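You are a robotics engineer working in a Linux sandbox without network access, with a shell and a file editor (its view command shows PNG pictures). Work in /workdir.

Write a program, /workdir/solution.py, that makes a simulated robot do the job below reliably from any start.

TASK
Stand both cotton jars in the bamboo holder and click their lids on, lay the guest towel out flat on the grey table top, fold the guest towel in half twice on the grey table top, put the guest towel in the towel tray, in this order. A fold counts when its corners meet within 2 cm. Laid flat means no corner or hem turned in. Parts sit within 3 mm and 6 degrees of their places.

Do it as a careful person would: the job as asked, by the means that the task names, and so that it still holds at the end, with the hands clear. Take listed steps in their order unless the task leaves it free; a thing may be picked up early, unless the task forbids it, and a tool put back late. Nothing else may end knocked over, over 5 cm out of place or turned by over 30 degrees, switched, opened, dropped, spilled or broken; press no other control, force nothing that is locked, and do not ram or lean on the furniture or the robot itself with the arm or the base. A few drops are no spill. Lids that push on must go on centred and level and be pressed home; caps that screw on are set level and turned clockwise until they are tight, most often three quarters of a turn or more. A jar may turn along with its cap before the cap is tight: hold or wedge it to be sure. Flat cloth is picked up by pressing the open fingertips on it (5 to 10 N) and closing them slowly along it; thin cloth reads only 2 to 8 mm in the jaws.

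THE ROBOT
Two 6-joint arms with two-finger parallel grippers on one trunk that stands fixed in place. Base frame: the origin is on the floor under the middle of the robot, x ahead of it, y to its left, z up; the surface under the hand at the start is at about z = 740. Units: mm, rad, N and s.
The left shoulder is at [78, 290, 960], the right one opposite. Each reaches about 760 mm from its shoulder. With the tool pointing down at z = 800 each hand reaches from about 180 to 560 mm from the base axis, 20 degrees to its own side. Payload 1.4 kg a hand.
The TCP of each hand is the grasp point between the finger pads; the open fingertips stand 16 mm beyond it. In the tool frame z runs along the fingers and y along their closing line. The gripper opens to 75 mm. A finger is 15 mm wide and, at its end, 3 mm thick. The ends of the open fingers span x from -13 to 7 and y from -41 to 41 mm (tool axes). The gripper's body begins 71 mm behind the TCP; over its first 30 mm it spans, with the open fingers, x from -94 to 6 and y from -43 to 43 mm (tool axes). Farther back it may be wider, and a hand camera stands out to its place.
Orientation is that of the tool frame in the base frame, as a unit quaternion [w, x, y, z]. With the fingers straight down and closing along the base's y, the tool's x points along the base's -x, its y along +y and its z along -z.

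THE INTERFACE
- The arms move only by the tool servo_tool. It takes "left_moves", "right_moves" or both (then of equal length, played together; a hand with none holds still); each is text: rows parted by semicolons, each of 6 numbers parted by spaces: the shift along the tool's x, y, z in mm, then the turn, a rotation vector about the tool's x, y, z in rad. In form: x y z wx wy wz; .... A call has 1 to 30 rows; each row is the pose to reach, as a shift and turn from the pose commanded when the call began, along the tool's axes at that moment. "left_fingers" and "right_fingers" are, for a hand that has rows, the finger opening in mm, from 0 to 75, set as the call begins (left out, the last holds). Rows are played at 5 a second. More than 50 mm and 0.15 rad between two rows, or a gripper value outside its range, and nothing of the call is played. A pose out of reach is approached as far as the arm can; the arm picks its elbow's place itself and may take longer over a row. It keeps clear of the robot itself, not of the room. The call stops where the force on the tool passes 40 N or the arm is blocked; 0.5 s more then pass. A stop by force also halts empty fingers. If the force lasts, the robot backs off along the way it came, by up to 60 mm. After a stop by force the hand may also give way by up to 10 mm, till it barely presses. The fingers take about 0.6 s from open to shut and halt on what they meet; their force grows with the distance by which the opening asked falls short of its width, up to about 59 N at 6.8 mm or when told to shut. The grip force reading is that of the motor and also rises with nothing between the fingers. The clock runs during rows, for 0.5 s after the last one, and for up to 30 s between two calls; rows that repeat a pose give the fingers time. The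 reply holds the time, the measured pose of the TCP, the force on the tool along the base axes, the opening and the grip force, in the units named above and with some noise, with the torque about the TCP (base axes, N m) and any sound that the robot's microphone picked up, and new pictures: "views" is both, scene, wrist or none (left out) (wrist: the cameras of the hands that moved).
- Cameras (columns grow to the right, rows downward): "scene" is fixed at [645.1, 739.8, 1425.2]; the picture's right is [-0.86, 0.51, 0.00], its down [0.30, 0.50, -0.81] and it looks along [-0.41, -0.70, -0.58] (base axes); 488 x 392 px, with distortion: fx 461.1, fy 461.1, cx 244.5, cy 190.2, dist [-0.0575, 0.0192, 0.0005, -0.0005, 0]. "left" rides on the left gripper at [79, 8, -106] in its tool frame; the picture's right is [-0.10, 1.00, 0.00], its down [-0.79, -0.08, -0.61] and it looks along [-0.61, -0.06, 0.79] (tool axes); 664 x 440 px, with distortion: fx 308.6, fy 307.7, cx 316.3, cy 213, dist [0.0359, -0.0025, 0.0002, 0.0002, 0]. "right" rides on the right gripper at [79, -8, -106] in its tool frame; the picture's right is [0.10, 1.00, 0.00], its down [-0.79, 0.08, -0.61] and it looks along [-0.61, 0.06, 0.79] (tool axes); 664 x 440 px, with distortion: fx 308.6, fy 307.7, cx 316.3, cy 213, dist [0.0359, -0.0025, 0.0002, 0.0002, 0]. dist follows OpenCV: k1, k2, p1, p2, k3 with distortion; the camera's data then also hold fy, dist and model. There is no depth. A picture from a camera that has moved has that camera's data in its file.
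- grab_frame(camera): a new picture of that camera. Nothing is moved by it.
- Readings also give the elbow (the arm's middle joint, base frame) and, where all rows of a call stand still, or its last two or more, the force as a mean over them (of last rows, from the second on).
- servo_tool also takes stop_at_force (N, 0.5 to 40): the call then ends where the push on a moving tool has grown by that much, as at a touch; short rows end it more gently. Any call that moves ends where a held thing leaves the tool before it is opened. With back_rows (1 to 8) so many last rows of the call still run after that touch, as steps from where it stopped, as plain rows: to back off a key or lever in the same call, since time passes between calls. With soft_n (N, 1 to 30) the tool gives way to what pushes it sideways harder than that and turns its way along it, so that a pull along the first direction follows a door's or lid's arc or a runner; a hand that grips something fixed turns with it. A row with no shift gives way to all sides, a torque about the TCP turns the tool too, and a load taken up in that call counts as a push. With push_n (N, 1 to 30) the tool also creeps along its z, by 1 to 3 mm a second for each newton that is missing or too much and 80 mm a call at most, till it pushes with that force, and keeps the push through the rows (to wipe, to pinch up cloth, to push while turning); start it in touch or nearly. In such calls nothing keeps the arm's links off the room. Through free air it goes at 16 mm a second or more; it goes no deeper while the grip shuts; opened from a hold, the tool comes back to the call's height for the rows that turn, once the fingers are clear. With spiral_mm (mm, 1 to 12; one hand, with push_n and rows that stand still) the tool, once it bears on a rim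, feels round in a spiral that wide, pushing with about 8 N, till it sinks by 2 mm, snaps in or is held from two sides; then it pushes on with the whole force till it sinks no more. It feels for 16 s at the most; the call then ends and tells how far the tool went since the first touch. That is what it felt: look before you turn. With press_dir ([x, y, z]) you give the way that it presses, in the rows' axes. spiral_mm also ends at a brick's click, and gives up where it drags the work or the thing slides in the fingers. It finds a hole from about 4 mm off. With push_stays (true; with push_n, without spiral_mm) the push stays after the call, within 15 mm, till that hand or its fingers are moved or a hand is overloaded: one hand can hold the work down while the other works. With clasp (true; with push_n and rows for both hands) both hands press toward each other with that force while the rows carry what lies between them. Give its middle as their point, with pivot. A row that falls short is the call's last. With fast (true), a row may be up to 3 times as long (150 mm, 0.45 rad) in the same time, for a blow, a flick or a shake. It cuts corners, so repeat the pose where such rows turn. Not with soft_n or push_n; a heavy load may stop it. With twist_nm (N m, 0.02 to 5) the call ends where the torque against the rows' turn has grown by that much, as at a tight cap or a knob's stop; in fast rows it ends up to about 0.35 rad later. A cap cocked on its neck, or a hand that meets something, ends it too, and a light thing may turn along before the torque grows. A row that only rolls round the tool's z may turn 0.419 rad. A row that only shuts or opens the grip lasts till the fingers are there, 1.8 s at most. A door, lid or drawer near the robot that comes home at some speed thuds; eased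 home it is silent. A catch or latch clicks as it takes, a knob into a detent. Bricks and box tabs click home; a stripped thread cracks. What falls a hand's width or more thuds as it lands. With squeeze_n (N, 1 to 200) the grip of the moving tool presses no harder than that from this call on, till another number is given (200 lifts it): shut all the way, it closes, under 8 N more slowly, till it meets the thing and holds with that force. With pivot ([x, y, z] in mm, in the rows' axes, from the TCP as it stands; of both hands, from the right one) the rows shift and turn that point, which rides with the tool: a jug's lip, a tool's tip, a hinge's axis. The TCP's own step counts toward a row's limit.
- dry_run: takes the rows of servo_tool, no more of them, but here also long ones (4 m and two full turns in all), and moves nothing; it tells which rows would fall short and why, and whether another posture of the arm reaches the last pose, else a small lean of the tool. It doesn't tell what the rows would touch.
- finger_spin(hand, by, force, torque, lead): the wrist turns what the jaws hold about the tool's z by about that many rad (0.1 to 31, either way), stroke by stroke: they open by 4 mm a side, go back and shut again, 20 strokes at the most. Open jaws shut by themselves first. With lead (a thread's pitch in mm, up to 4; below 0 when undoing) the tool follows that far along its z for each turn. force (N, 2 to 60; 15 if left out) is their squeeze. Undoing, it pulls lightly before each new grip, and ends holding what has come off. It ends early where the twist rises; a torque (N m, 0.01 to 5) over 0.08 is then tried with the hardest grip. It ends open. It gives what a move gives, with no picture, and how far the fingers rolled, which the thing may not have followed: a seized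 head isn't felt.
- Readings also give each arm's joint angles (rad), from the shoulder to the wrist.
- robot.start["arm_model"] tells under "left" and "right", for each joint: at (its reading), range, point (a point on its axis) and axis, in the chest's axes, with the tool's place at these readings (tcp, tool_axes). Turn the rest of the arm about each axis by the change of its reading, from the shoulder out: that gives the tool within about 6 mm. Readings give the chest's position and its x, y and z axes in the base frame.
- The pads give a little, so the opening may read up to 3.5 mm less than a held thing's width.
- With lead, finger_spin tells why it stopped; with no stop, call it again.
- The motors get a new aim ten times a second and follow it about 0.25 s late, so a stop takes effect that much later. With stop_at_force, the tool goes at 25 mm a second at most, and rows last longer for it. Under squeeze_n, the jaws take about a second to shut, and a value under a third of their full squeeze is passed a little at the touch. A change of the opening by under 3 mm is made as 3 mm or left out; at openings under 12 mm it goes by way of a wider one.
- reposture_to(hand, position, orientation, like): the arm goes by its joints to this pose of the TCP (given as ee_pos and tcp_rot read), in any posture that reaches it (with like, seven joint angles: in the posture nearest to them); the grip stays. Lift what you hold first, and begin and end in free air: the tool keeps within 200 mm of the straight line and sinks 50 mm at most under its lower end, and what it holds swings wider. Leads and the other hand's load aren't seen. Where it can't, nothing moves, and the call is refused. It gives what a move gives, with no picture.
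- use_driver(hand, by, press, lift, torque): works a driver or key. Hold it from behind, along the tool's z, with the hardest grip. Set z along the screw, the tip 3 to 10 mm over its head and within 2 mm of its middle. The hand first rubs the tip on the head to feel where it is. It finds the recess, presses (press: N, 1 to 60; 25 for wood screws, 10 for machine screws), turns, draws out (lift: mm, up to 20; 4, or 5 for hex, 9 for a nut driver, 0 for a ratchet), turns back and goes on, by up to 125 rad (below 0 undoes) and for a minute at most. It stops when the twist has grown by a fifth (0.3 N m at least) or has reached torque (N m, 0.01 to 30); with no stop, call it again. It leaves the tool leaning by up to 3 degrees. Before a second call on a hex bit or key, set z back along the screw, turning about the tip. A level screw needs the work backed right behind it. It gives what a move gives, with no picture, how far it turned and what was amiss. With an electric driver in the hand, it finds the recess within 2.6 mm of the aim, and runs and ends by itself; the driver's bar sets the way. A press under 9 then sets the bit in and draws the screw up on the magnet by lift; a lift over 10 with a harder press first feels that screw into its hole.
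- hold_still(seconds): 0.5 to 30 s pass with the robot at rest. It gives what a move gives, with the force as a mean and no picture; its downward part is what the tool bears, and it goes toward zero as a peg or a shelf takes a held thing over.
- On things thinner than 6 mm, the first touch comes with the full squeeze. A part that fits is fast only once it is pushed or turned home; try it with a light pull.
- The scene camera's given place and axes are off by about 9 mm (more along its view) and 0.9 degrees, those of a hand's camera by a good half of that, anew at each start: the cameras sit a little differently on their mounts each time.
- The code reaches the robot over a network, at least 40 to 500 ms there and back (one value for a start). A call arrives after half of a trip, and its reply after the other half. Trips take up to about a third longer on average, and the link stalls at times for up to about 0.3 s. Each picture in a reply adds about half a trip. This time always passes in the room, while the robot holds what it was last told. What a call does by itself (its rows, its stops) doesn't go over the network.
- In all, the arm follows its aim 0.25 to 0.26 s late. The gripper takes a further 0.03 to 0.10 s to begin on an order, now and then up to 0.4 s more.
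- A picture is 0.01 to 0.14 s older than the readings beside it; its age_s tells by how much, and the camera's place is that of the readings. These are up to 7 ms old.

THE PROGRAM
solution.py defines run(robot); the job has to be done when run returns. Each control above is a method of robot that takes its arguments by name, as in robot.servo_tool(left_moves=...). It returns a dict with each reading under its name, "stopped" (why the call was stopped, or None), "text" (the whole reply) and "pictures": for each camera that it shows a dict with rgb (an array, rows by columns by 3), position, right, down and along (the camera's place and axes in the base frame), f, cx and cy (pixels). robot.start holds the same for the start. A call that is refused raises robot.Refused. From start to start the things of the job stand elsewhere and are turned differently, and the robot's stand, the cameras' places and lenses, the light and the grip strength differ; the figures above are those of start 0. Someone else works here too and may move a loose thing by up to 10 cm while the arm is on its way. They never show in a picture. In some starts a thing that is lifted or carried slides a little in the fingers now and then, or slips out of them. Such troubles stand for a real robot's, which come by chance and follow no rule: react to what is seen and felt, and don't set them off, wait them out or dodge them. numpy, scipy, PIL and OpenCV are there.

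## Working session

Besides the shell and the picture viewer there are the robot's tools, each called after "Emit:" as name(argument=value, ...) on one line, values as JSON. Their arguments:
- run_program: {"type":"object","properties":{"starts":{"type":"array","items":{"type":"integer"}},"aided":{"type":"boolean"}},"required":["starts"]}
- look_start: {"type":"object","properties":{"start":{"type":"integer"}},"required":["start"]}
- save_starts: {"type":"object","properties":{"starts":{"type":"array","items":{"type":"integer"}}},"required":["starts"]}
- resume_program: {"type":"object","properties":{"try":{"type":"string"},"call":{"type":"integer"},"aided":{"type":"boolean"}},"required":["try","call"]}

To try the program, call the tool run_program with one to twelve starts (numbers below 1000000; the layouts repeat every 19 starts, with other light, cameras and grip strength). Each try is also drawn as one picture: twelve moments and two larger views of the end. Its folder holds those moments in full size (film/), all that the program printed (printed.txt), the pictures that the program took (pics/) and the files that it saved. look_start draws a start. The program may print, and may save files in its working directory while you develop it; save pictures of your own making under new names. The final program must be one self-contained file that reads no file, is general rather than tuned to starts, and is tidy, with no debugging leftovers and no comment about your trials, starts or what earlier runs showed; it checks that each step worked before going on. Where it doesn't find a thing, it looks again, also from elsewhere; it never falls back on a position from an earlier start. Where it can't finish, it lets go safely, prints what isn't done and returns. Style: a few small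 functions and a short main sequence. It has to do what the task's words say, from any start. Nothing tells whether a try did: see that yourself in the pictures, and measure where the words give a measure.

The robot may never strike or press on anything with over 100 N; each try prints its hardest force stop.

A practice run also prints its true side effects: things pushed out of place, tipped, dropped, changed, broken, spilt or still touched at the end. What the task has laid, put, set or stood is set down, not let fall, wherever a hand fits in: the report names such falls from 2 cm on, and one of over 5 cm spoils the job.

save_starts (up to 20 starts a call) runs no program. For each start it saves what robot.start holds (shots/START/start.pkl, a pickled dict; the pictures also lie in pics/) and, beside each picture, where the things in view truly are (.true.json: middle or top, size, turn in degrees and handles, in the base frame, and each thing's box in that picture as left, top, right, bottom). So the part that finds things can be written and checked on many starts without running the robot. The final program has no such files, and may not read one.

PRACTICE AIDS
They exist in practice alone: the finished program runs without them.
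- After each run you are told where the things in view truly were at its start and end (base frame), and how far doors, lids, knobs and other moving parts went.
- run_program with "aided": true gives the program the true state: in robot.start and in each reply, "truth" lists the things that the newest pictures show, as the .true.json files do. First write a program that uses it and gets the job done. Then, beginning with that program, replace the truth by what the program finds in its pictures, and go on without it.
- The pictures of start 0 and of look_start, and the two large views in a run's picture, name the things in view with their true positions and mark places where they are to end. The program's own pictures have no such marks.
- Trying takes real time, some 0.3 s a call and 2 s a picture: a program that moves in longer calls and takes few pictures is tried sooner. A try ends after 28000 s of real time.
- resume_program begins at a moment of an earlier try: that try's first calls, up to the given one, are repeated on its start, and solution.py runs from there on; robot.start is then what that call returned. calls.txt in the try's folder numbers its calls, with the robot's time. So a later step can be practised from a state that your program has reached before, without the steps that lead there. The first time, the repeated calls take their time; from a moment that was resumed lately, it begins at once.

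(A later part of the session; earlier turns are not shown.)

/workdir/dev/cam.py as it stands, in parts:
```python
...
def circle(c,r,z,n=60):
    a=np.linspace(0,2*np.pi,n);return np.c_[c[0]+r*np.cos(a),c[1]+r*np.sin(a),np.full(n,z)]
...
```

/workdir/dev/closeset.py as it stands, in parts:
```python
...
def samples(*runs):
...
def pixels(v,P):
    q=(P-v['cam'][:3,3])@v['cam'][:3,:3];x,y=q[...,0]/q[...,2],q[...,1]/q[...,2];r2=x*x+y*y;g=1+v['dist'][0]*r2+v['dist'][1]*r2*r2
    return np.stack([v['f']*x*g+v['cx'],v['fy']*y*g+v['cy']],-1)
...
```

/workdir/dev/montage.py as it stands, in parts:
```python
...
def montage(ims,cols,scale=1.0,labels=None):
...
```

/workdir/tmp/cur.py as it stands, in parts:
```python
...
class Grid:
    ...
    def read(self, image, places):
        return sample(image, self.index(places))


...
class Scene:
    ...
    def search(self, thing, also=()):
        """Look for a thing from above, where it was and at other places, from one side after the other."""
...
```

```bash
cd /workdir; python3 dev/lay2.py 083 | cut -c1-220; for d in runs/083_*; do echo $d $(grep -h "ROOM\|TOWEL\|FOLD\|TRAY\|SUCCESS\|ROUND\|put back\|no lift\|no second" $d/dbg.txt | sed -e 's/ROUND \([0-9]*\) share \([0-9.]*\).*/r\2/' -e 's/REL.*//' | tr -d '\n' | sed -e 's/\[[0-9]*\] r/ /g' ); done
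```

```text
083_36       @258 F1 rest(-12,  4) lift( 15, -4) FOLD2 (-11,  5, 9) (-10,  0,14) (  6,  9,25) max 18 d  15 left tilt 9 rest 2 op 5.9  (18, 10)
                                               TRAY  ( -8,  1,10) (-13, -3,19) (  3,  5,38) max 17 d  15 right tilt 10 rest 1 op 11.2  
083_36       @457 F1 rest(-10,  5) lift( 20, -7) FOLD2 (-10,  8,11) ( -3, -5,15) (  8, -1,21) max 20 d  11 left tilt 7 rest 1 op 4.3  (18, 10)
                                               TRAY  ( -3,  1,21) (  5, -8,36) ( 15,-14,37) max 23 d  10 right tilt 10 rest 1 op 14.2  
083_39       @293 F1 rest(-11,  6) lift( 22,-15) FOLD2 (-11,  8, 9) ( -5, -4,12) ( -1, 10,21) max 15 d   3 right tilt 7 rest 0 op 4.5  (18, 10)
                                               TRAY  (  6,-29,13) ( 10,-34,16) ( 15,-35,27) max 38 d   4 right tilt 16 rest 0 op 9.2  
083_41       @245 F1 rest(-11,  6) lift( 27,-19) FOLD2 (-11,  7, 9) (-13,  4,16) (  4, 29,27) max 30 d  16 right tilt 7 rest -0 op 5.4  (19, 6)
                                               TRAY  (-20,  4, 9) (-21,  6,15) ( -2, 25,33) max 28 d  18 right tilt 12 rest 0 op 10.2  
083_41       @422 F1 rest( -4,  6) lift( 24, -6) FOLD2 ( -4,  6, 8) ( -7, -5,12) ( -1, -2,19) max 11 d   5 right tilt 7 rest 0 op 5.4  (19, 6)
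                                               TRAY  (-13, 16,17) ( -9,  8,19) ( -7,  8,26) max 21 d   2 right tilt 10 rest 1 op 9.9  
083_45       @374 F1 rest(-13,  7) lift( 17, -5) FOLD2 (-13,  7, 8) (-14,  4,14) (-13, 10,21) max 16 d   1 right tilt 25 rest 1 op 5.8  (15, 14)
                                               TRAY  (-19, 20, 9) (-23, 17,13) (-16, 15,26) max 28 d   6 right tilt 10 rest 1 op 10.1  
083_48       @238 F1 rest( -2,  6) lift( 16, -3) FOLD2 ( -2,  5, 9) ( -3, 19,13) ( 40, 11,52) max 44 d  43 left tilt 14 rest 2 op 4.9  (19, 6)
                                               TRAY  ( 22, -6,14) ( 18,-10,19) ( 44,  4,43) max 44 d  26 right tilt 10 rest 1 op 13.3  
083_59       @236 F1 rest( -5,  6) lift( 16, -3) FOLD2 ( -5,  6, 8) ( -9, -6,12) ( -4, -9,20) max 15 d   4 left tilt 14 rest 2 op 5.8  (18, 10)
                                               TRAY  (-10, 12, 9) ( -9, -4,15) (-10, -9,22) max 21 d  -1 right tilt 10 rest 1 op 13.0  
083_59       @366 F1 rest( -3,  1) lift( 16, -2) FOLD2 ( -4,  0,10) ( -1, -2,20) ( 13,  5,22) max 17 d  14 left tilt 14 rest 2 op 5.0  (18, 10)
                                               TRAY  ( -8, -1,12) (-10, -4,19) (  6, -3,42) max 16 d  15 right tilt 10 rest 1 op 14.0  
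083_61       @175 F1 rest( -4,  6) lift( 16, -4) FOLD2 ( -5,  6, 8) ( -6,  3,14) ( -2,  7,21) max  7 d   4 right tilt 25 rest 1 op 5.5  (18, 10)
                                               TRAY  ( -1,-19,12) ( -1,-26,18) ( -1,-25,31) max 26 d   0 right tilt 10 rest 2 op 11.0  
083_61       @352 F1 rest(-11,  9) lift( 16,-11) FOLD2 (-10,  9, 9) ( -7, -1,16) (  6,  6,22) max 16 d  12 right tilt 19 rest 0 op 5.3  (18, 10)
                                               TRAY  (-47, -1, 9) (-44, -9,14) (-38, -9,21) max 47 d   6 right tilt 10 rest 1 op 13.9  
083_72       @296 F1 rest( -3,  4) lift( 15, -6) FOLD2 ( -4,  4, 9) ( -2,  1,15) ( 33, 14,50) max 38 d  35 left tilt 7 rest 1 op 4.5  (19, 6)
                                               TRAY  ( -5,  4,16) ( -8,  2,28) (  6,  5,41) max 15 d  14 right tilt 10 rest 0 op 13.3  
083_73       @229 F1 rest( -2,  3) lift( 16, -4) FOLD2 ( -4,  3,12) ( 10, -9,15) ( 17, -3,21) max 21 d   7 left tilt 7 rest 1 op 4.6  (19, 6)
                                               TRAY  ( -3, 16,19) ( -1, -1,31) ( 12, -3,34) max 23 d  13 right tilt 26 rest 2 op 13.2  
083_76       @250 F1 rest(-12,  6) lift( 13, -3) FOLD2 (-11,  7, 9) ( -8,  7,15) ( 11,  2,21) max 22 d  18 left tilt 14 rest 2 op 5.1  (15, 14)
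                                               TRAY  (-12, 23,17) ( -9, 28,28) (  7, 11,27) max 29 d  15 right tilt 10 rest 1 op 9.4  
FOLD2 14 median ( -7,  6, 9) ( -7, -1,14) (  6,  7,21) mad (  5,  2, 1) (  5,  6, 1) ( 11,  7, 1)
TRAY 14 median ( -8,  2,12) ( -9, -3,19) (  4,  1,32) mad (  8, 14, 5) ( 12,  9, 6) ( 14, 15, 9)
runs/083_start36 [76] ROOM[76] TOWEL 0.34 0.42 0.42 0.53 0.55 0.65 1.01[230] FOLD1[250] FOLD2[278] TRAY[285] SUCCESS 0.48 0.58 0.60 0.81 0.95 1.04 1.02[429] FOLD1[449] FOLD2[477] TRAY[484] SUCCESS
runs/083_start39 [108] ROOM[126] TOWEL 0.37 0.69 0.57 0.90 0.99 1.00 1.01[263] FOLD1[285] FOLD2[314] TRAY[322] SUCCESS
runs/083_start41 [76] ROOM[95] TOWEL 0.30 0.41 0.41 0.57 0.86 1.01[215] FOLD1[237] FOLD2[266] TRAY[274] SUCCESS 0.31 0.53 0.76 1.02[392] FOLD1[414] FOLD2[443] TRAY[451] SUCCESS
runs/083_start45 [113] ROOM[121] TOWEL 0.35 0.50 0.41 0.41 0.45 0.60 0.86 0.87 0.70 1.01[346] FOLD1[366] FOLD2[394] TRAY[401] SUCCESS
runs/083_start48 [80] ROOM[88] TOWEL 0.32 0.58 0.57 0.83 1.02[209] FOLD1[229] FOLD2[260] TRAY[267] SUCCESS 0.27 0.30 0.54 0.52 0.48 0.44
runs/083_start59 [83] ROOM[91] TOWEL 0.32 0.58 0.72 0.49 0.88 1.02[207] FOLD1[228] FOLD2[256] TRAY[265] SUCCESS 0.74 1.01[336] FOLD1[357] FOLD2[385] TRAY[394] SUCCESS
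runs/083_start61 [76] ROOM[76] TOWEL 0.31 0.54 0.79 1.02[148] FOLD1[168] FOLD2[194] TRAY[202] SUCCESS 0.26 0.57 1.00[325] FOLD1[345] FOLD2[372] TRAY[380] SUCCESS
runs/083_start62 [131] ROOM[139] TOWEL 0.33 0.94 0.66 0.57 0.57 0.52 0.49 0.57 0.59 0.62 0.62 0.75 0.50
runs/083_start65
runs/083_start72 [98] ROOM[106] TOWEL 0.34 0.47 0.47 0.54 0.39 0.73 0.73 1.02[269] FOLD1[289] FOLD2[315] TRAY[324] SUCCESS
runs/083_start73 [82] ROOM[90] TOWEL 0.30 0.51 0.43 0.51 0.88 1.03[201] FOLD1[221] FOLD2[249] TRAY[259] SUCCESS 0.29 0.58 0.54 0.37 0.55 0.85
runs/083_start76 [90] ROOM[98] TOWEL 0.32 0.54 0.59 0.49 0.85 1.04[221] FOLD1[242] FOLD2[269] TRAY[278] SUCCESS 0.31 0.66 0.87 1.01 0.78 0.51 0.58
```

```bash
cd /workdir; cat dev/closeset.py; cat > dev/lay3.py <<'E'
"""through the transfer: offsets of the layers in the hand's frame"""
import sys,glob,re,json,numpy as np
def rel(l): return np.array(json.loads(re.search(r'REL (\[\[.*?\]\])',l).group(1)),float)
for d in sorted(sum([glob.glob('/workdir/runs/%s*'%r) for r in sys.argv[1:]],[])):
    try: L=open(d+'/dbg.txt').read().split('\n')
    except OSError: continue
    on=False
    for l in L:
        t=l.split('] ',1)[-1]
        if t.startswith('FOLD2'): on=True;print(d.split('/')[-1])
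        if t.startswith(('SUCCESS','ROUND')): on=False
        if on and t.startswith(('box','lifted','hanging','down','beyond','aim','JAM','put back')):
            print('   ',re.sub(r'box \[\[.*?\]\]','box',l).split(' short')[0][:170])
E
python3 dev/lay3.py 083 | head -120
```

```text
"""collects the close views with true corners"""
import sys,glob,re,json,numpy as np,cv2
sys.path.insert(0,'/workdir/dev');import lg
from scipy.spatial.transform import Rotation
def samples(*runs):
    for d in sorted(sum([glob.glob('/workdir/runs/%s*'%r) for r in runs],[])):
        try: D=open(d+'/dbg.txt').read().split('\n');L=lg.link(d)
        except OSError: continue
        cur=None;state=''
        for l in D+['[0] CORNER end']:
            if not l.startswith('['): continue
            c=int(l.split(']')[0][1:]);t=l.split('] ',1)[-1]
            if t.startswith(('FOLD2','TRAY')): state=t[:5].strip()
            if t.startswith('CORNER'):
                if cur and cur['views']: yield cur
                if 'end' in t: break
                a,b=t[7:].split('] [[');cur=dict(run=d.split('/')[-1],call=c,state=state,place=np.array(json.loads(a+']')),axes=np.array(json.loads('[['+b)),views=[])
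            if t.startswith('CLOSE') and cur:
                arm=t.split()[1];tw=np.array(json.loads(re.search(r'cam (\[.*?\])',t).group(1)));T=np.array(json.loads(re.search(r'(\[\[.*?\]\])',t).group(1)),float)
                p=L[c][2]['pictures'][arm];C=np.eye(4);C[:3,3]=tw[:3];C[:3,:3]=Rotation.from_rotvec(tw[3:]).as_matrix()
                cur['views'].append(dict(p,rgb=lg.rgb(d,p),cam=C,arm=arm));cur['true']=T[np.argsort(T[:,2])]
def pixels(v,P):
    q=(P-v['cam'][:3,3])@v['cam'][:3,:3];x,y=q[...,0]/q[...,2],q[...,1]/q[...,2];r2=x*x+y*y;g=1+v['dist'][0]*r2+v['dist'][1]*r2*r2
    return np.stack([v['f']*x*g+v['cx'],v['fy']*y*g+v['cy']],-1)
def crop(v,T,half=60,k=3,marks=True):
    px=pixels(v,T);c=px.mean(0);M=np.array([[k,0,k*(half-c[0])],[0,k,k*(half-c[1])]],float)
    im=cv2.warpAffine(v['rgb'][...,::-1].copy(),M,(2*half*k,2*half*k),flags=cv2.INTER_CUBIC)
    if marks:
        for p,col in zip(px,[(0,0,255),(0,165,255),(0,255,255),(255,0,255)]): cv2.circle(im,tuple((M@np.r_[p,1]).round().astype(int).tolist()),3,col,-1)
    return im
if __name__=='__main__':
    S=[s for s in samples(*sys.argv[2:]) if eval(sys.argv[1])];print(len(S));ims=[];lab=[]
    for s in S[:15]:
        for v in s['views']: ims.append(crop(v,s['true']));lab.append('%s:%d'%(s['run'][-2:],s['call']))
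    cv2.imwrite('/workdir/tmp/v.png',lg.montage(ims,5,1,lab))
083_start36
    [258] box [216.2 159.4] fill 0.93 REL [[-5,-11,9],[0,0,3],[-9,6,25],[0,-10,14]]
    [263] aim right [ 3.1 -0.3] corner [495.5 -88.2]
    [269] JAM 4 stopped in row 2 (right hand): the held thing left the tool; the comma
    [272] lifted right tilt 10 rest 1 op 11.2 [[487,-47,769],[484,-63,767],[482,-54,794],[489,-62,775]] 0.24 r[446,-37,769]
    [273] hanging 10.4 REL [[0,0,223],[-7,-19,225],[-12,6,250],[-1,-8,237]]
    [276] down 9.4 leans [8, 0, 8, 20, 42, 42] REL [[0,0,13],[-18,4,14],[-8,-3,45],[-10,-4,17]]
    [280] beyond -19.0
    [285] box [226.1 164. ] fill 0.84 REL [[-8,1,10],[0,0,9],[3,5,38],[-13,-2,19]]
083_start36
    [457] box [219.5 159.8] fill 0.94 REL [[1,8,21],[5,-3,15],[-8,-10,11],[0,0,7]]
    [462] aim right [5.6 2. ] corner [513.9 -83.7]
    [468] JAM 4 stopped in row 2 (right hand): the held thing left the tool; the comma
    [471] lifted right tilt 10 rest 1 op 14.2 [[497,-55,802],[497,-61,787],[489,-49,771],[492,-50,760]] 0.25 r[456,-35,768]
    [472] hanging 14.0 REL [[-6,18,261],[-3,6,252],[-5,10,231],[0,0,221]]
    [475] down 10.4 leans [8, 0, 8, 20, 42, 42] REL [[-4,-16,50],[-9,-6,46],[10,-2,23],[0,0,9]]
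    [479] beyond -27.0
    [484] box [216.3 152.1] fill 0.93 REL [[15,-14,37],[5,-8,36],[-3,1,21],[0,0,9]]
083_start39
    [293] box [211.7 160.3] fill 0.95 REL [[-3,-13,9],[0,0,3],[-9,-5,21],[6,-3,12]]
    [298] aim right [4.2 1.6] corner [ 572.1 -334.7]
    [304] JAM 4 stopped in row 2 (right hand): the held thing left the tool; the comma
    [307] lifted right tilt 16 rest 0 op 9.2 [[545,-304,769],[542,-316,754],[546,-316,800],[561,-315,794]] 0.25 r[507,-299,769]
    [308] hanging 9.0 REL [[4,25,217],[0,0,211],[0,35,247],[16,32,246]]
    [312] down 8.7 leans [0, 0, 8, 20, 42, 42] REL [[0,0,19],[1,26,19],[-14,5,52],[-19,5,46]]
    [318] beyond -23.5
    [322] box [208.4 155.2] fill 0.90 REL [[-17,-24,13],[0,0,9],[-15,-35,27],[-18,-31,16]]
083_start41
    [245] box [226.6 153.6] fill 0.94 REL [[-29,-4,27],[0,-13,16],[-4,-13,9],[0,0,6]]
    [250] aim right [5.5 1.6] corner [ 540.7 -362.4]
    [256] JAM 4 stopped in row 2 (right hand): the held thing left the tool; the comma
    [259] lifted right tilt 12 rest 0 op 10.2 [[502,-339,798],[528,-340,780],[523,-332,771],[529,-327,773]] 0.25 r[477,-324,769]
    [260] hanging 10.2 REL [[-31,5,246],[-2,-5,235],[-5,-5,224],[0,0,222]]
    [264] down 9.0 leans [0, 0, 8, 20, 42, 42] REL [[6,24,49],[-9,15,27],[2,5,23],[0,0,21]]
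    [270] beyond -15.5
    [274] box [225.8 160.7] fill 0.84 REL [[28,-1,33],[1,2,15],[0,0,9],[9,-18,9]]
083_start41
    [422] box [217.6 159.1] fill 0.95 REL [[0,0,3],[-5,-5,8],[6,-6,12],[2,-1,19]]
    [427] aim right [6.7 2.2] corner [ 528.7 -325. ]
    [433] JAM 4 stopped in row 2 (right hand): the held thing left the tool; the comma
    [436] lifted right tilt 10 rest 1 op 9.9 [[506,-297,767],[501,-299,771],[515,-305,795],[513,-306,803]] 0.24 r[466,-284,768]
    [437] hanging 9.9 REL [[0,0,218],[-2,-9,220],[4,5,252],[2,11,255]]
    [441] down 9.3 leans [8, 0, 8, 20, 42, 42] REL [[0,0,21],[2,10,21],[-12,7,45],[-18,-2,51]]
    [447] beyond -18.8
    [451] box [207.5 160.2] fill 0.91 REL [[0,0,9],[2,21,17],[-1,12,19],[1,11,26]]
083_start45
    [374] box [212. 154.] fill 0.95 REL [[-4,-14,14],[-10,-13,21],[0,0,3],[-7,-13,8]]
    [379] aim right [ 8. -2.] corner [ 484.6 -203. ]
    [385] JAM 4 stopped in row 2 (right hand): the held thing left the tool; the comma
    [388] lifted right tilt 10 rest 1 op 10.1 [[474,-177,778],[467,-185,808],[472,-171,771],[465,-176,771]] 0.23 r[426,-157,770]
    [389] hanging 9.9 REL [[1,-4,221],[-6,9,249],[0,0,211],[-6,-8,213]]
    [392] down 9.0 leans [8, 8, 8, 20, 42, 42] REL [[2,-5,23],[-6,-4,58],[0,0,19],[4,10,23]]
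    [396] beyond -13.4
    [401] box [221.9 163.2] fill 0.85 REL [[-4,-3,13],[2,-6,26],[17,-22,10],[0,0,9]]
083_start48
    [238] box [212.7 156.1] fill 0.93 REL [[-5,-2,9],[0,0,4],[-9,41,52],[-19,-2,13]]
    [244] aim right [11.6  3.1] corner [ 505.4 -106.7]
    [250] JAM 4 stopped in row 2 (right hand): the held thing left the tool; the comma
    [253] lifted right tilt 10 rest 1 op 13.3 [[485,-80,772],[488,-74,757],[488,-59,789],[490,-78,781]] 0.24 r[448,-51,767]
    [254] hanging 13.1 REL [[-6,2,232],[0,0,220],[-1,33,240],[0,13,246]]
    [258] down 12.1 leans [0, 0, 8, 20, 27, 35] REL [[-7,0,18],[0,0,9],[-23,0,41],[-10,11,37]]
    [262] beyond -18.8
    [267] box [211.3 157.6] fill 0.93 REL [[-21,8,14],[0,0,9],[-44,-1,43],[-17,11,19]]
083_start59
    [236] box [213.  164.1] fill 0.95 REL [[0,0,3],[-6,-5,8],[6,-9,12],[9,-4,20]]
    [241] aim right [4.4 3.9] corner [ 494.6 -198.6]
    [247] JAM 4 stopped in row 2 (right hand): the held thing left the tool; the comma
    [250] lifted right tilt 10 rest 1 op 13.0 [[465,-158,766],[462,-156,770],[476,-171,785],[479,-176,804]] 0.24 r[440,-147,769]
    [251] hanging 12.2 REL [[0,0,216],[-4,2,221],[7,1,248],[11,8,261]]
    [254] down 9.4 leans [17, 8, 8, 20, 42, 42] REL [[0,0,19],[2,4,23],[-13,-4,40],[-23,-21,53]]
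    [261] beyond -21.0
    [265] box [206.2 156.4] fill 0.93 REL [[0,0,9],[-9,13,9],[-9,-3,15],[-11,-8,22]]
083_start59
    [366] box [211.8 156.2] fill 0.96 REL [[2,-1,20],[-5,13,22],[0,0,4],[0,-4,10]]
    [371] aim right [3.5 2. ] corner [ 477.3 -189.4]
    [379] lifted right tilt 10 rest 1 op 14.0 [[469,-165,780],[457,-162,801],[467,-152,764],[466,-161,769]] 0.23 r[423,-141,769]
    [380] hanging 13.7 REL [[3,2,228],[-11,18,243],[0,0,208],[-2,-1,218]]
    [383] down 11.5 leans [17, 8, 8, 20, 42, 42] REL [[-6,-12,23],[-8,-5,50],[0,0,8],[-6,-2,14]]
    [390] beyond -23.0
    [394] box [216.2 148.4] fill 0.89 REL [[-10,-3,19],[6,-3,42],[0,0,10],[-8,0,12]]
083_start61
    [175] box [214. 154.] fill 0.96 REL [[-3,-6,14],[-7,-2,21],[0,0,4],[-6,-5,8]]
    [179] aim right [11.6 -1.5] corner [ 497.6 -215.9]
    [187] lifted right tilt 10 rest 2 op 11.0 [[485,-190,779],[481,-197,804],[472,-199,762],[481,-184,768]] 0.24 r[437,-168,772]
    [188] hanging 10.6 REL [[4,1,221],[-1,13,246],[-6,-13,210],[0,0,207]]
    [192] down 9.9 leans [25, 25, 8, 20, 42, 42] REL [[-6,-5,22],[-19,-5,55],[-23,16,16],[0,0,11]]
    [198] beyond -21.1
    [202] box [203.3 157.4] fill 0.93 REL [[-3,-26,18],[-3,-25,31],[0,0,9],[-3,-19,12]]
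083_start61
    [352] box [223.  154.8] fill 0.95 REL [[0,0,3],[-8,-11,9],[2,-7,16],[-7,5,22]]
    [356] aim right [5.3 0.5] corner [ 488.8 -223.4]
    [362] JAM 4 stopped in row 2 (right hand): the held thing left the tool; the comma
    [365] lifted right tilt 10 rest 1 op 13.9 [[472,-184,764],[467,-193,766],[476,-204,795],[467,-201,799]] 0.24 r[428,-181,769]
    [366] hanging 12.1 REL [[0,0,203],[0,4,220],[7,19,250],[-1,23,251]]
    [370] down 9.5 leans [25, 25, 8, 20, 42, 42] REL [[0,0,14],[-17,3,18],[-29,2,47],[-29,-3,55]]
    [376] beyond -18.6
    [380] box [200.3 160.8] fill 0.91 REL [[47,-4,17],[0,0,9],[2,-8,14],[8,-9,21]]
083_start72
    [296] box [214. 154.] fill 0.94 REL [[-15,33,50],[-1,-2,15],[-4,-4,9],[0,0,4]]
    [300] aim right [10.  2.] corner [491.6 -86.5]
    [308] lifted right tilt 10 rest 0 op 13.3 [[460,-59,804],[473,-62,788],[473,-56,777],[478,-50,764]] 0.23 r[432,-36,771]
    [309] hanging 12.9 REL [[-27,14,259],[-12,2,252],[-8,2,235],[0,0,222]]
    [313] down 11.5 leans [25, 25, 8, 20, 42, 42] REL [[-17,13,52],[-19,5,38],[-4,6,15],[0,0,8]]
    [320] beyond -19.0
    [324] box [217.6 150.5] fill 0.89 REL [[7,4,41],[-8,3,28],[-4,5,16],[0,0,9]]
083_start73
    [229] box [211.7 159.4] fill 0.96 REL [[2,17,21],[9,10,15],[-3,-4,12],[0,0,3]]
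    [234] aim right [-1.5  1.9] corner [464.  -69.3]
    [242] lifted right tilt 26 rest 2 op 13.2 [[459,-37,810],[460,-49,810],[452,-42,780],[454,-38,766]] 0.24 r[422,-23,779]
    [243] hanging 12.0 REL [[3,28,259],[3,20,267],[-2,6,241],[0,0,225]]
    [247] down 10.8 leans [25, 25, 8, 20, 42, 42] REL [[0,-14,51],[-12,-10,49],[4,-3,19],[0,0,8]]
    [255] beyond -15.0
    [259] box [216.3 158. ] fill 0.87 REL [[12,-4,34],[-1,-1,31],[-1,16,19],[0,0,9]]
083_start76
    [250] box [219.4 158.1] fill 0.94 REL [[0,0,3],[-7,-11,9],[-7,-8,15],[-2,11,21]]
    [255] aim right [6.5 3.4] corner [ 476.7 -186.7]
    [263] lifted right tilt 10 rest 1 op 9.4 [[450,-157,775],[449,-149,775],[448,-166,801],[458,-155,799]] 0.24 r[418,-138,771]
    [264] hanging 9.2 REL [[0,0,201],[0,7,201],[-4,12,236],[7,20,226]]
    [267] down 9.2 leans [17, 8, 8, 20, 42, 42] REL [[0,0,17],[7,-4,19],[-8,-2,48],[1,-17,47]]
    [274] beyond -15.5
```

```bash
cd /workdir; ls -lt dev | head -24; for f in dev/e2[4-9].py; do echo "== $f"; head -c 1500 $f; done
```

```text
total 376
-rw-r--r-- 1 agent agent   721 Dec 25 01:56 lay3.py
-rw-r--r-- 1 agent agent   586 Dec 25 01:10 e31.py
-rw-r--r-- 1 agent agent  7711 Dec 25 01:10 logwrap.py
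-rw-r--r-- 1 agent agent  2272 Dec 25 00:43 closeset.py
-rw-r--r-- 1 agent agent  2627 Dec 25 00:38 lay2.py
-rw-r--r-- 1 agent agent  4302 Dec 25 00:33 e42.py
-rw-r--r-- 1 agent agent  1015 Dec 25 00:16 e41.py
-rw-r--r-- 1 agent agent  2483 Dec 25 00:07 e40.py
-rw-r--r-- 1 agent agent  3385 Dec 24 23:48 e39.py
-rw-r--r-- 1 agent agent  1895 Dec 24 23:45 tr.py
-rw-r--r-- 1 agent agent  1915 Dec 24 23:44 lay.py
-rw-r--r-- 1 agent agent   276 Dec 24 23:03 e30.py
-rw-r--r-- 1 agent agent   759 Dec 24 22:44 e38.py
-rw-r--r-- 1 agent agent   467 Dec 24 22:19 e37.py
-rw-r--r-- 1 agent agent  2990 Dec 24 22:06 e36.py
-rw-r--r-- 1 agent agent   932 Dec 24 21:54 e34.py
-rw-r--r-- 1 agent agent  1884 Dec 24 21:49 e35.py
-rw-r--r-- 1 agent agent   525 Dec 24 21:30 e33.py
-rw-r--r-- 1 agent agent  1019 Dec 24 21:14 e32.py
-rw-r--r-- 1 agent agent   841 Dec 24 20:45 vw.py
-rw-r--r-- 1 agent agent   817 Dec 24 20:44 cal.py
-rw-r--r-- 1 agent agent  1179 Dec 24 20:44 sum.py
-rw-r--r-- 1 agent agent  1474 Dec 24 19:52 e21.py
== dev/e24.py
def run(robot):
    rig, scene = restore('036_start14')
    arm = rig.arms[1]; scene.park(rig.arms[0])
    for name, place, top in (('stack', (410, -130), 34), ('bare', (410, -225), 10)):
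        pose = tips_at(at_height(place, TABLE + top), aimed(0, 0.1))
        scene.go({arm: shifted(pose, 30 * UP)}, room=60, fingers=0)
        rig.move({arm: [pose]}, step=10)
        rows = []
        for k in range(1, 15 if name == 'stack' else 9):
            rig.move({arm: [shifted(pose, -3 * k * UP)]}, touching=True)
            rows.append((top - 3 * k, fingertips(arm.pose)[2] - TABLE, arm.force[2]))
        DBG(name, np.array(rows).T)
        rig.move({arm: [shifted(pose, 40 * UP)]}, touching=True)
== dev/e25.py
def run(robot):
    global TRAY_WAY, X4
    rig, scene = restore('036_start14')
    V = variant(VARIANTS); BITES[4] = V['bite']; TRAY_WAY = np.array(V['way']); X4 = V['x']
    put_away(scene, np.array([486., 20]), np.array([-1., 0]), np.array([0., -1]))
    DBG("TRAY", REL())
    arm = rig.arms[1]
    scene.look({arm: scene.viewpoint(arm, scene.one('tray').place, 300)}, room=60, fingers=75); snap('e', arm)
BASE = dict(x=75, bite=(45, [62, 49, 36, 23, 0], 0.5), way=[(125, 250), (120, 195), (45, 140), (-30, 60), (-75, 22)])
VARIANTS = [BASE]
```

```bash
cd /workdir; python3 - <<'E'
import sys;sys.path.insert(0,'dev')
from closeset import *
S=[s for s in samples('083') if s['state']=='TRAY'];ims=[];lab=[]
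for s in S[:14]:
    v=s['views'][-1]; T=s['true'];c=np.r_[s['place']+np.array([100,75])@s['axes'],755][None]
    px=pixels(v,T);cc=pixels(v,c)[0];k=1.1;half=150;M=np.array([[k,0,k*(half-cc[0])],[0,k,k*(half-cc[1])]],float)
    im=cv2.warpAffine(v['rgb'][...,::-1].copy(),M,(330,330),flags=cv2.INTER_CUBIC)
    for p,col in zip(px,[(0,0,255),(0,165,255),(0,255,255),(255,0,255)]): cv2.circle(im,tuple((M@np.r_[p,1]).round().astype(int).tolist()),2,col,-1)
    ims.append(im);lab.append('%s:%d'%(s['run'][-2:],s['call']))
cv2.imwrite('tmp/v.png',lg.montage(ims,5,1,lab))
E
```

```text
(no output)
```

View /workdir/tmp/v.png

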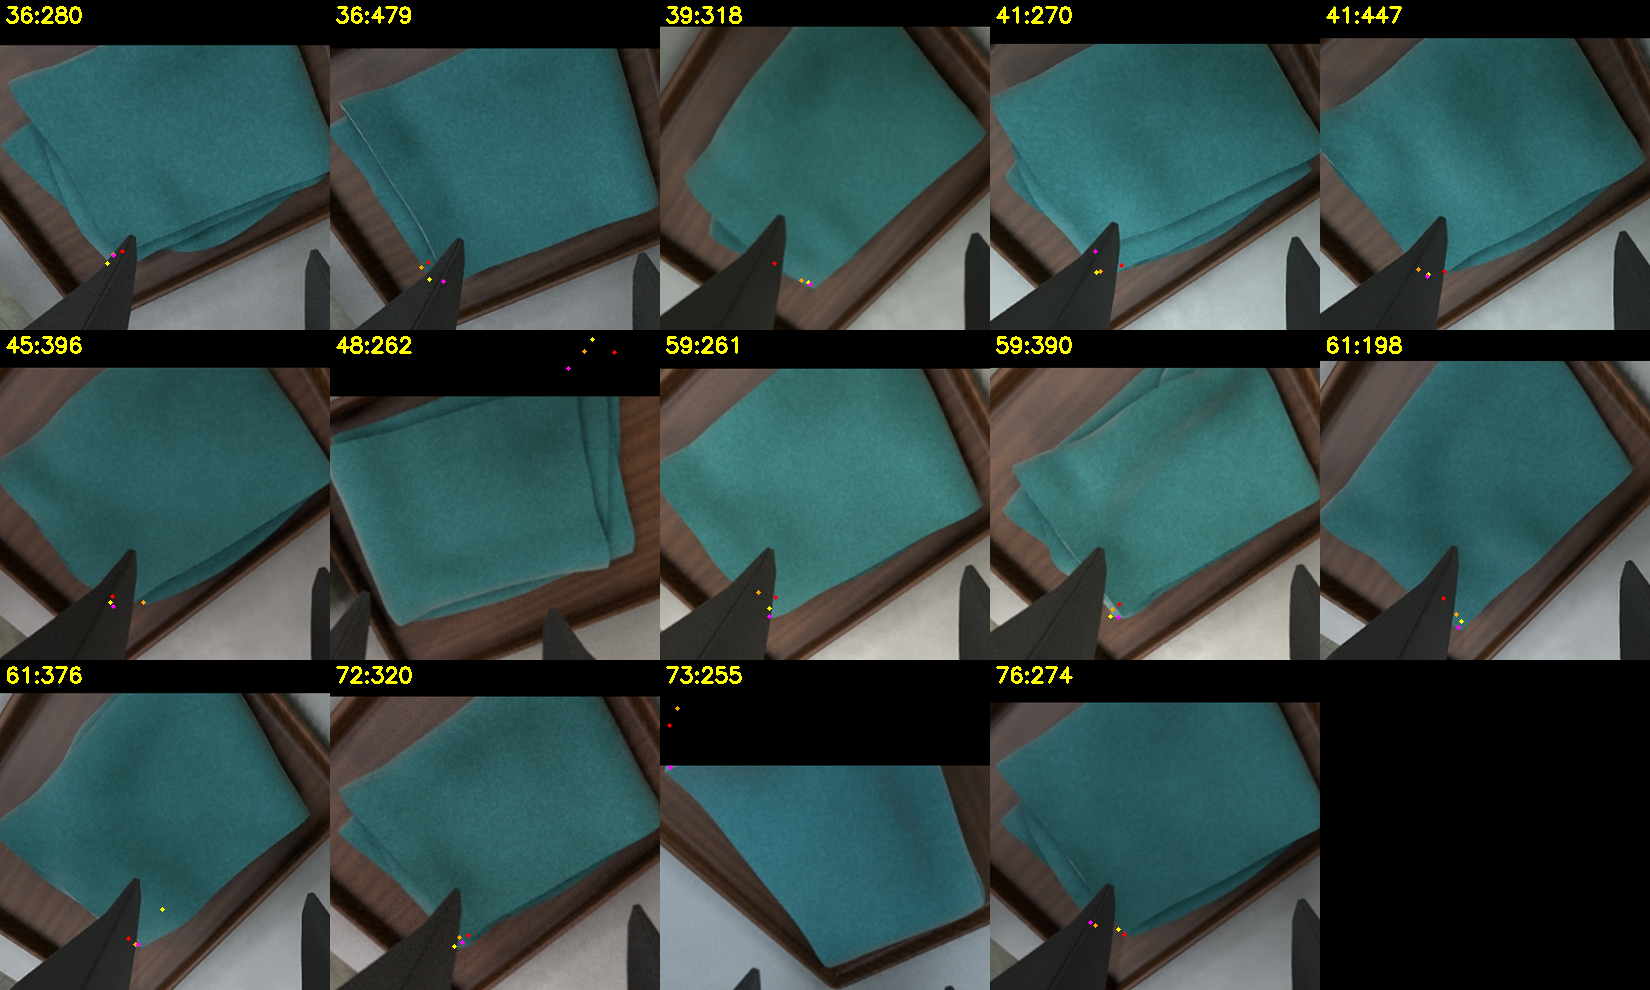

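```bash
cd /workdir; for f in dev/e39.py dev/e40.py dev/e41.py dev/e42.py dev/e36.py; do echo "== $f"; cat $f | cut -c1-190; done
```

```text
== dev/e39.py
def Q(tag, arm, along, hand):
    T = true_towel()[0][ORDER]; f = fingertips(arm.pose)
    M = np.array([along, hand * left_of(along)])
    P = np.c_[(T - T[0])[:, :2] @ M.T, T[:, 2] - TABLE]
    DBG('%-6s op %.1f z %3.0f end %s' % (tag, arm.opening, f[2] - TABLE, (M @ (T[0] - f)[:2]).round()), str(P.round().astype(int).tolist()).replace(' ', ''), 'max %.0f' % length(T[:, None, :
def transfer(scene, corner, middle, lies, floor0, floor1, V):
    rig, arm = scene.rig, scene.rig.arms[1]; inward, across = corner.axes; hand = np.sign(left_of(inward) @ across)
    place = corner.place + (PACKET[0] - V['deep']) * inward + V['wide'] * across; found = None
    for tilt, spin, lie in itertools.product(CLOTH_TILTS[:5], V['spins'], lies):
        pose = tips_at(at_height(place, TABLE + floor0 + 9), aimed(heading(inward) + spin, tilt))
        grip = Grip(0, [pose] * len(V['ws']), V['ws'], V['F'], heading(inward) + spin, tilt)
        way = [tips_at(at_height(middle + a * lie + hand * left_of(lie) * (V['wide'] - 76), TABLE + floor1 + h), aimed(heading(lie) + spin, tilt)) for a, h in V['way']]
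        if not found and fits(scene, arm, grip) and all(possible(scene, arm, p) for p in way): found = grip, way, lie
    grip, way, lie = found
    Q('before', arm, inward, hand)
    grasp(scene, {arm: grip}); Q('lifted', arm, inward, hand); snap('l', arm)
    if arm.opening < V['least']:
        smooth_out(scene, arm, grip.poses[0], (35, 55, 73)); Q('back', arm, inward, hand); return None
    rig.move({arm: [tips_at(at_height(place - a * inward, TABLE + floor0 + h), grip.poses[0][:3, :3]) for a, h in V['up']]}, step=15, rest=2)
    Q('hang', arm, inward, hand); SNAP('h', arm)
    rig.move({arm: arm.swing(arm.aim, way[0])}, step=22, rest=4); Q('over', arm, lie, hand)
    rig.move({arm: way[1:3]}, step=12); Q('touch', arm, lie, hand)
    rig.move({arm: way[3:]}, step=12); Q('down', arm, lie, hand); SNAP('d', arm)
    smooth_out(scene, arm, way[-1], (35, 55, 70)); Q('end', arm, lie, hand)
    return lie, hand
def run(robot):
    global ORDER
    rig, scene = restore('052_start28'); V = dict(BASE, **variant(VARIANTS)); tray = scene.one('tray')
    box = np.array([[508.0, 37.0], [500.0, -177.0], [347.0, 43.0], [339.0, -171.0]])
    corner = open_corner(box, np.array([1, -1.])); ORDER = np.argsort(true_towel()[0][:, 2]); scene.park(rig.arms[0])
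    spots = [(tray.place[:2], (tray.pose[:2, 1], -tray.pose[:2, 1]), 6), (np.array([420., -100]), (np.array([0, 1.]), np.array([0, -1.])), 0)]
    floor = 0
    for k in range(V['n']):
        middle, lies, floor1 = spots[k % 2]
        got = transfer(scene, corner, middle, lies, floor, floor1, V)
        if got is None: break
        (lie, hand), floor = got, floor1
        view = scene.look({rig.arms[1]: scene.viewpoint(rig.arms[1], at_height(middle, TABLE), 360)}, room=60, fingers=75); snap('e', rig.arms[1])
        cloth = Cloth(view, middle, 12 + floor); corner = open_corner(cloth.box(lie), -lie - hand * left_of(lie)); neat(cloth, lie, PACKET)
        T = true_towel()[0][:, :2]
        if length(T[:, None] - T).max() > 45: break
BASE = dict(deep=50, wide=76, ws=[75, 55, 35, 0], F=9, least=9, n=3, up=[(15, 60), (80, 150), (110, 215)], way=[(-110, 215), (-105, 185), (-60, 135), (0, 70), (56, 22), (56, 12)])
VARIANTS = [dict(spins=(0, np.pi)), dict(spins=(np.pi / 2, -np.pi / 2), deep=58)]
== dev/e40.py
def Q(tag, arm, along, hand):
    T = true_towel()[0][ORDER]; f = fingertips(arm.pose)
    M = np.array([along, hand * left_of(along)])
    P = np.c_[(T - T[0])[:, :2] @ M.T, T[:, 2] - TABLE]
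    DBG('%-6s op %.1f z %3.0f end %s' % (tag, arm.opening, f[2] - TABLE, (M @ (T[0] - f)[:2]).round()), str(P.round().astype(int).tolist()).replace(' ', ''), 'max %.0f' % length(T[:, None, :
def run(robot):
    global ORDER
    rig, scene = restore('052_start28'); V = dict(BASE, **variant(VARIANTS)); tray = scene.one('tray')
    box = np.array([[508.0, 37.0], [500.0, -177.0], [347.0, 43.0], [339.0, -171.0]])
    corner = open_corner(box, np.array([1, -1.])); ORDER = np.argsort(true_towel()[0][:, 2]); scene.park(rig.arms[0])
    arm = rig.arms[1]; inward, across = corner.axes; hand = np.sign(left_of(inward) @ across)
    place = corner.place + (PACKET[0] - V['deep']) * inward + V['wide'] * across
    lie = min((tray.pose[:2, 0], -tray.pose[:2, 0]), key=lambda v: v[1]); th0, th1 = heading(inward), heading(lie) + 2 * np.pi
    spin = V['spin']; H = V['h']
    def pose(p, th, h): return tips_at(at_height(p, TABLE + h), aimed(th + spin, 0))
    grip = Grip(0, [pose(place, th0, 9)] * len(V['ws']), V['ws'], V['F'], th0 + spin, 0)
    pivot = place - 100 * inward
    turnway = [pose(pivot + 100 * toward(th), th, H) for th in np.linspace(th0, th1, 13)]
    mid = tray.place[:2]
    DBG('slack', [round(arm.slack(p), 2) for p in turnway])
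    Q('before', arm, inward, hand)
    grasp(scene, {arm: grip}); Q('lifted', arm, inward, hand)
    rig.move({arm: turnway[:1]}, step=10); Q('up', arm, inward, hand)
    rig.move({arm: turnway[1:7]}, step=14); Q('half', arm, toward((th0 + th1) / 2), hand); SNAP('q', arm)
    rig.move({arm: turnway[7:]}, step=14); Q('turned', arm, lie, hand); SNAP('t', arm)
    for k, a in enumerate((-110, -40, 0)):
        rig.move({arm: [pose(mid + a * lie, th1, H)]}, step=12); Q('drag', arm, lie, hand)
    SNAP('r', arm)
    last = pose(mid + 36 * lie, th1, 17)
    rig.move({arm: [pose(mid + 25 * lie, th1, 40), last]}, step=8); Q('down', arm, lie, hand); SNAP('d', arm)
    smooth_out(scene, arm, last, (30, 45, 60), 0.5 * lie); Q('end', arm, lie, hand)
    view = scene.look({arm: scene.viewpoint(arm, at_height(mid, TABLE), 360)}, room=60, fingers=75); snap('e', arm)
    neat(Cloth(view, mid, 18), lie, PACKET)
BASE = dict(deep=58, wide=76, ws=[75, 55, 35, 0], F=9, h=58, spin=np.pi)
VARIANTS = [dict(spin=np.pi / 2 + np.pi)]
== dev/e41.py
def slide(scene, arm, place, shift):
    pose = tips_at(at_height(place, TABLE + 8), aimed(0, 0))
    scene.go({arm: shifted(pose, 60 * UP)}, fingers=60)
    pose = shifted(pose, touch_down(scene, {arm: pose}, 7)[arm])
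    scene.rig.move({arm: [arm.pressing(shifted(pose, at_height(shift, 0)), 7)]}, step=10, touching=True)
    lift_off(scene, arm)
def run(robot):
    rig, scene = restore('052_start28'); globals().update(variant(VARIANTS))
    station = Station(np.array([445., -55]), np.array([1., 0]))
    slide(scene, rig.arms[0], (416, 60), (0, 55))
    strip = neat(see_towel(scene, np.array([420., -30]), 8), station.away, STRIP)
    onward = np.array([0, 1.])
    if not fold_again(scene, strip, onward): return
    DBG("FOLD2")
    cloth = see_towel(scene, strip.mean(0), 12); neat(cloth, station.away, PACKET)
    put_away(scene, open_corner(cloth.box(station.away), onward + station.away))
    DBG('END', REL())
def CLOSE2(corner): pass
VARIANTS = [dict(SECOND=SECOND._replace(inset=45), CLOSE=CLOSE2)]
== dev/e42.py
def Q(tag, arm, along, hand):
    T = true_towel()[0][ORDER]; f = fingertips(arm.pose)
    M = np.array([along, hand * left_of(along)])
    P = np.c_[(T - T[0])[:, :2] @ M.T, T[:, 2] - TABLE]
    DBG('%-6s op %.1f z %3.0f end %s' % (tag, arm.opening, f[2] - TABLE, (M @ (T[0] - f)[:2]).round()), str(P.round().astype(int).tolist()).replace(' ', ''), 'max %.0f' % length(T[:, None, :
def rolled(place, inward, spin, tilt, roll):
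    return tips_at(place, turn(at_height(-roll * left_of(inward), 0)) @ aimed(heading(inward) + spin, tilt))
def transfer(scene, corner, middle, lies, floor0, floor1, V):
    rig, arm = scene.rig, scene.rig.arms[1]; inward, across = corner.axes; hand = np.sign(left_of(inward) @ across)
    edge = corner.place + V['wide'] * across; found = None
    pin = at_height(edge + V['deep'] * inward, TABLE + floor0 + V['rise'] - 1.5); widths = np.maximum(V['ws'], 10); rolls = np.arcsin(np.minimum(V['rise'] / widths, V['most']))
    for tilt, spin, lie, less in itertools.product(CLOTH_TILTS[:7], (np.pi / 2, -np.pi / 2), lies, (1, .8, .6)):
        poses = [rolled(pin - w / 2 * at_height(np.cos(r) * inward, np.sin(r)), inward, spin, tilt, r) for w, r in zip(widths, rolls)]
        grip = Grip(0, poses, V['ws'], V['F'], heading(inward) + spin, tilt, edge, 16 + floor0, inward, V['wide'] * across)
        way = [[rolled(at_height(middle - a * lie + hand * left_of(lie) * (V['wide'] - 76), TABLE + floor1 + h), lie, spin, tilt, r * rolls[-1] * less + more) for more in (0, 0.15, 0.3, 0.45
        way = [next((p for p in ps if possible(scene, arm, p)), ps[0]) for ps in way]
        if not found and fits(scene, arm, grip) and all(possible(scene, arm, p) for p in way): found = grip, way, lie, spin, less
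    if not found: DBG('no plan'); return None
    grip, way, lie, spin, less = found; DBG('plan', np.degrees(grip.tilt), spin, lie, less)
    Q('before', arm, inward, hand)
    grasp(scene, {arm: grip}); Q('lifted', arm, inward, hand); snap('l', arm)
    at = fingertips(arm.pose)[:2]
    rig.move({arm: [rolled(at_height(at + a * inward, TABLE + floor0 + h), inward, spin, grip.tilt, r * rolls[-1]) for a, h, r in V['up']]}, step=15, rest=2)
    Q('hang', arm, inward, hand); SNAP('h', arm)
    rig.move({arm: arm.swing(arm.aim, way[0])}, step=22, rest=4); Q('over', arm, lie, hand)
    rig.move({arm: way[1:3]}, step=12); Q('touch', arm, lie, hand)
    rig.move({arm: way[3:]}, step=10); Q('down', arm, lie, hand); SNAP('d', arm)
    n = way[-1][:3, 1] * np.sign(way[-1][2, 1]); last = shifted(way[-1], n * 11)
    rig.move({arm: [last]}, rest=2, fingers=32); Q('open', arm, lie, hand)
    rig.move({arm: [backed(last, 50), shifted(backed(last, 70), 20 * UP)]}, step=10); Q('end', arm, lie, hand)
    return lie, hand
def run(robot):
    global ORDER
    rig, scene = restore('052_start28'); V = dict(BASE, **variant(VARIANTS)); tray = scene.one('tray')
    box = np.array([[508.0, 37.0], [500.0, -177.0], [347.0, 43.0], [339.0, -171.0]])
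    corner = open_corner(box, np.array([1, -1.])); ORDER = np.argsort(true_towel()[0][:, 2]); scene.park(rig.arms[0])
    spots = [(tray.place[:2] + [5, 0], (tray.pose[:2, 1], -tray.pose[:2, 1]), 6), (np.array([420., -60]), (np.array([0, 1.]), np.array([1., 0])), 0)]
    floor = 0
    for k in range(V['n']):
        middle, lies, floor1 = spots[k % 2]
        got = transfer(scene, corner, middle, lies, floor, floor1, V)
        if got is None: break
        (lie, hand), floor = got, floor1
        view = scene.look({rig.arms[1]: scene.viewpoint(rig.arms[1], at_height(middle, TABLE), 360)}, room=60, fingers=75); snap('e', rig.arms[1])
        cloth = Cloth(view, middle, 12 + floor); corner = open_corner(cloth.box(lie), -lie - hand * left_of(lie)); neat(cloth, lie, PACKET)
        T = true_towel()[0][:, :2]
        if length(T[:, None] - T).max() > 45: break
BASE = dict(deep=45, wide=50, ws=[66, 52, 39, 27, 0], rise=17, most=0.66, F=7, n=1, up=[(20, 90, 0.7), (50, 160, 0.3), (70, 215, 0)],
            way=[(-112, 215, 0), (-108, 178, 0), (-50, 130, 0.3), (15, 75, 0.7), (55, 30, 1), (62, 9, 1)])
VARIANTS = [dict(rise=12.5, F=8, n=3, deep=58, ws=[75, 60, 46, 33, 22, 0], way=[(-97, 205, 0), (-93, 168, 0), (-45, 125, 0.2), (10, 72, 0.5), (45, 30, 0.6), (50, 9, 0.6)])]
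== dev/e36.py
def packet():
    box = np.array(BOX, float); T = true_towel()[0][:, :2].mean(0)
    k = length(box - T).argmin(); others = [j for j in np.argsort(length(box - box[k]))][1:3]
    return box[k], unit(box[others[0]] - box[k]), unit(box[others[1]] - box[k])
def U(tag, arm, inward, across):
    """corners as (protrusion, outward at hem, height) from the fingertips, layers by their number"""
    T = true_towel()[0][ORDER]; f = fingertips(arm.pose)
    P = np.c_[-(T - f)[:, :2] @ inward, -(T - f)[:, :2] @ across, T[:, 2] - TABLE]
    DBG('%-6s op %.1f z %.0f' % (tag, arm.opening, f[2] - TABLE), str(P.round().astype(int).tolist()).replace(' ', ''), 'max %.0f' % length(T[:, None, :2] - T[:, :2]).max(), true_towel()[1])
def run(robot):
    global ORDER
    rig, scene = restore(RUN); V = variant(VARIANTS); V = dict(BASE, **V); globals().update(V); arm = rig.arms[1]
    corner, across, inward = packet(); ORDER = np.argsort(true_towel()[0][:, 2])
    _, arm, grip, way = plan_lift(scene, corner, across, inward)
    scene.park(rig.other(arm))
    ok = grasp(scene, {arm: grip}); U('lifted', arm, inward, across); snap('l', arm)
    place = fingertips(grip.poses[0])[:2]
    bring(scene, {arm: [at_height(place + ahead * inward, TABLE + height) for ahead, height in ((40, 100), (60, 215))]}, {arm: grip}, step=18)
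    U('hang', arm, inward, across)
    lie = unit((fingertips(way[0]) - fingertips(way[-1]))[:2]); across = left_of(lie) * (left_of(inward) @ across)
    rig.move({arm: arm.swing(arm.aim, way[0])}, step=22, rest=4)
    rig.move({arm: way[1:-1]}, step=15); U('near', arm, lie, across); snap('n', arm)
    rig.move({arm: way[-1:]}, step=8); U('down', arm, lie, across); snap('d', arm)
    tips = fingertips(way[-1]); lean = np.arcsin(-way[-1][:2, 2] @ lie)
    pose = tips_at(at_height(tips[:2] - V['on'] * lie, TABLE + 16), turn(at_height((V['keep'] - lean) * left_of(lie), 0)) @ way[-1][:3, :3])
    rig.move({arm: [pose]}, step=8, touching=True); U('up', arm, lie, across)
    rig.move({arm: [arm.pressing(shifted(arm.pose, -2 * UP), V['F'])]}, step=6, touching=True); U('press', arm, lie, across); snap('p', arm)
    rest = shifted(pose, UP * (arm.place[2] - pose[2, 3]))
    for opening in V['opens']:
        rig.move({arm: [arm.pressing(shifted(rest, -at_height(lie, 0) * V['shift'] * (opening - 16)), V['F'])]}, step=7, rest=1, fingers=opening, touching=True); U('open', arm, lie, across)
    snap('o', arm)
    rig.move({arm: [shifted(arm.pose, 30 * UP), shifted(arm.pose, 90 * UP)]}, step=15); U('end', arm, lie, across); snap('e', arm)
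RUN, BOX = '052_start28', [[508.0, 37.0], [500.0, -177.0], [347.0, 43.0], [339.0, -171.0]]
W = lambda L: [(140, 215, -0.3), (135, 160, -0.3), (70, 115, 0), (5, 75, 0.3), (-30, 62, L), (-33, 24, L)]
BASE = dict(PACKET_PINCH=(53, 60), TRAY_LEAN=0.6, TRAY_WAY=W(0.6), F=9, opens=[35, 55, 75], keep=0, on=0, shift=0)
VARIANTS = [dict(), dict(TRAY_LEAN=0.9, TRAY_WAY=W(0.9)), dict(TRAY_LEAN=0.9, TRAY_WAY=W(0.9), keep=0.2, shift=0.3)]
```

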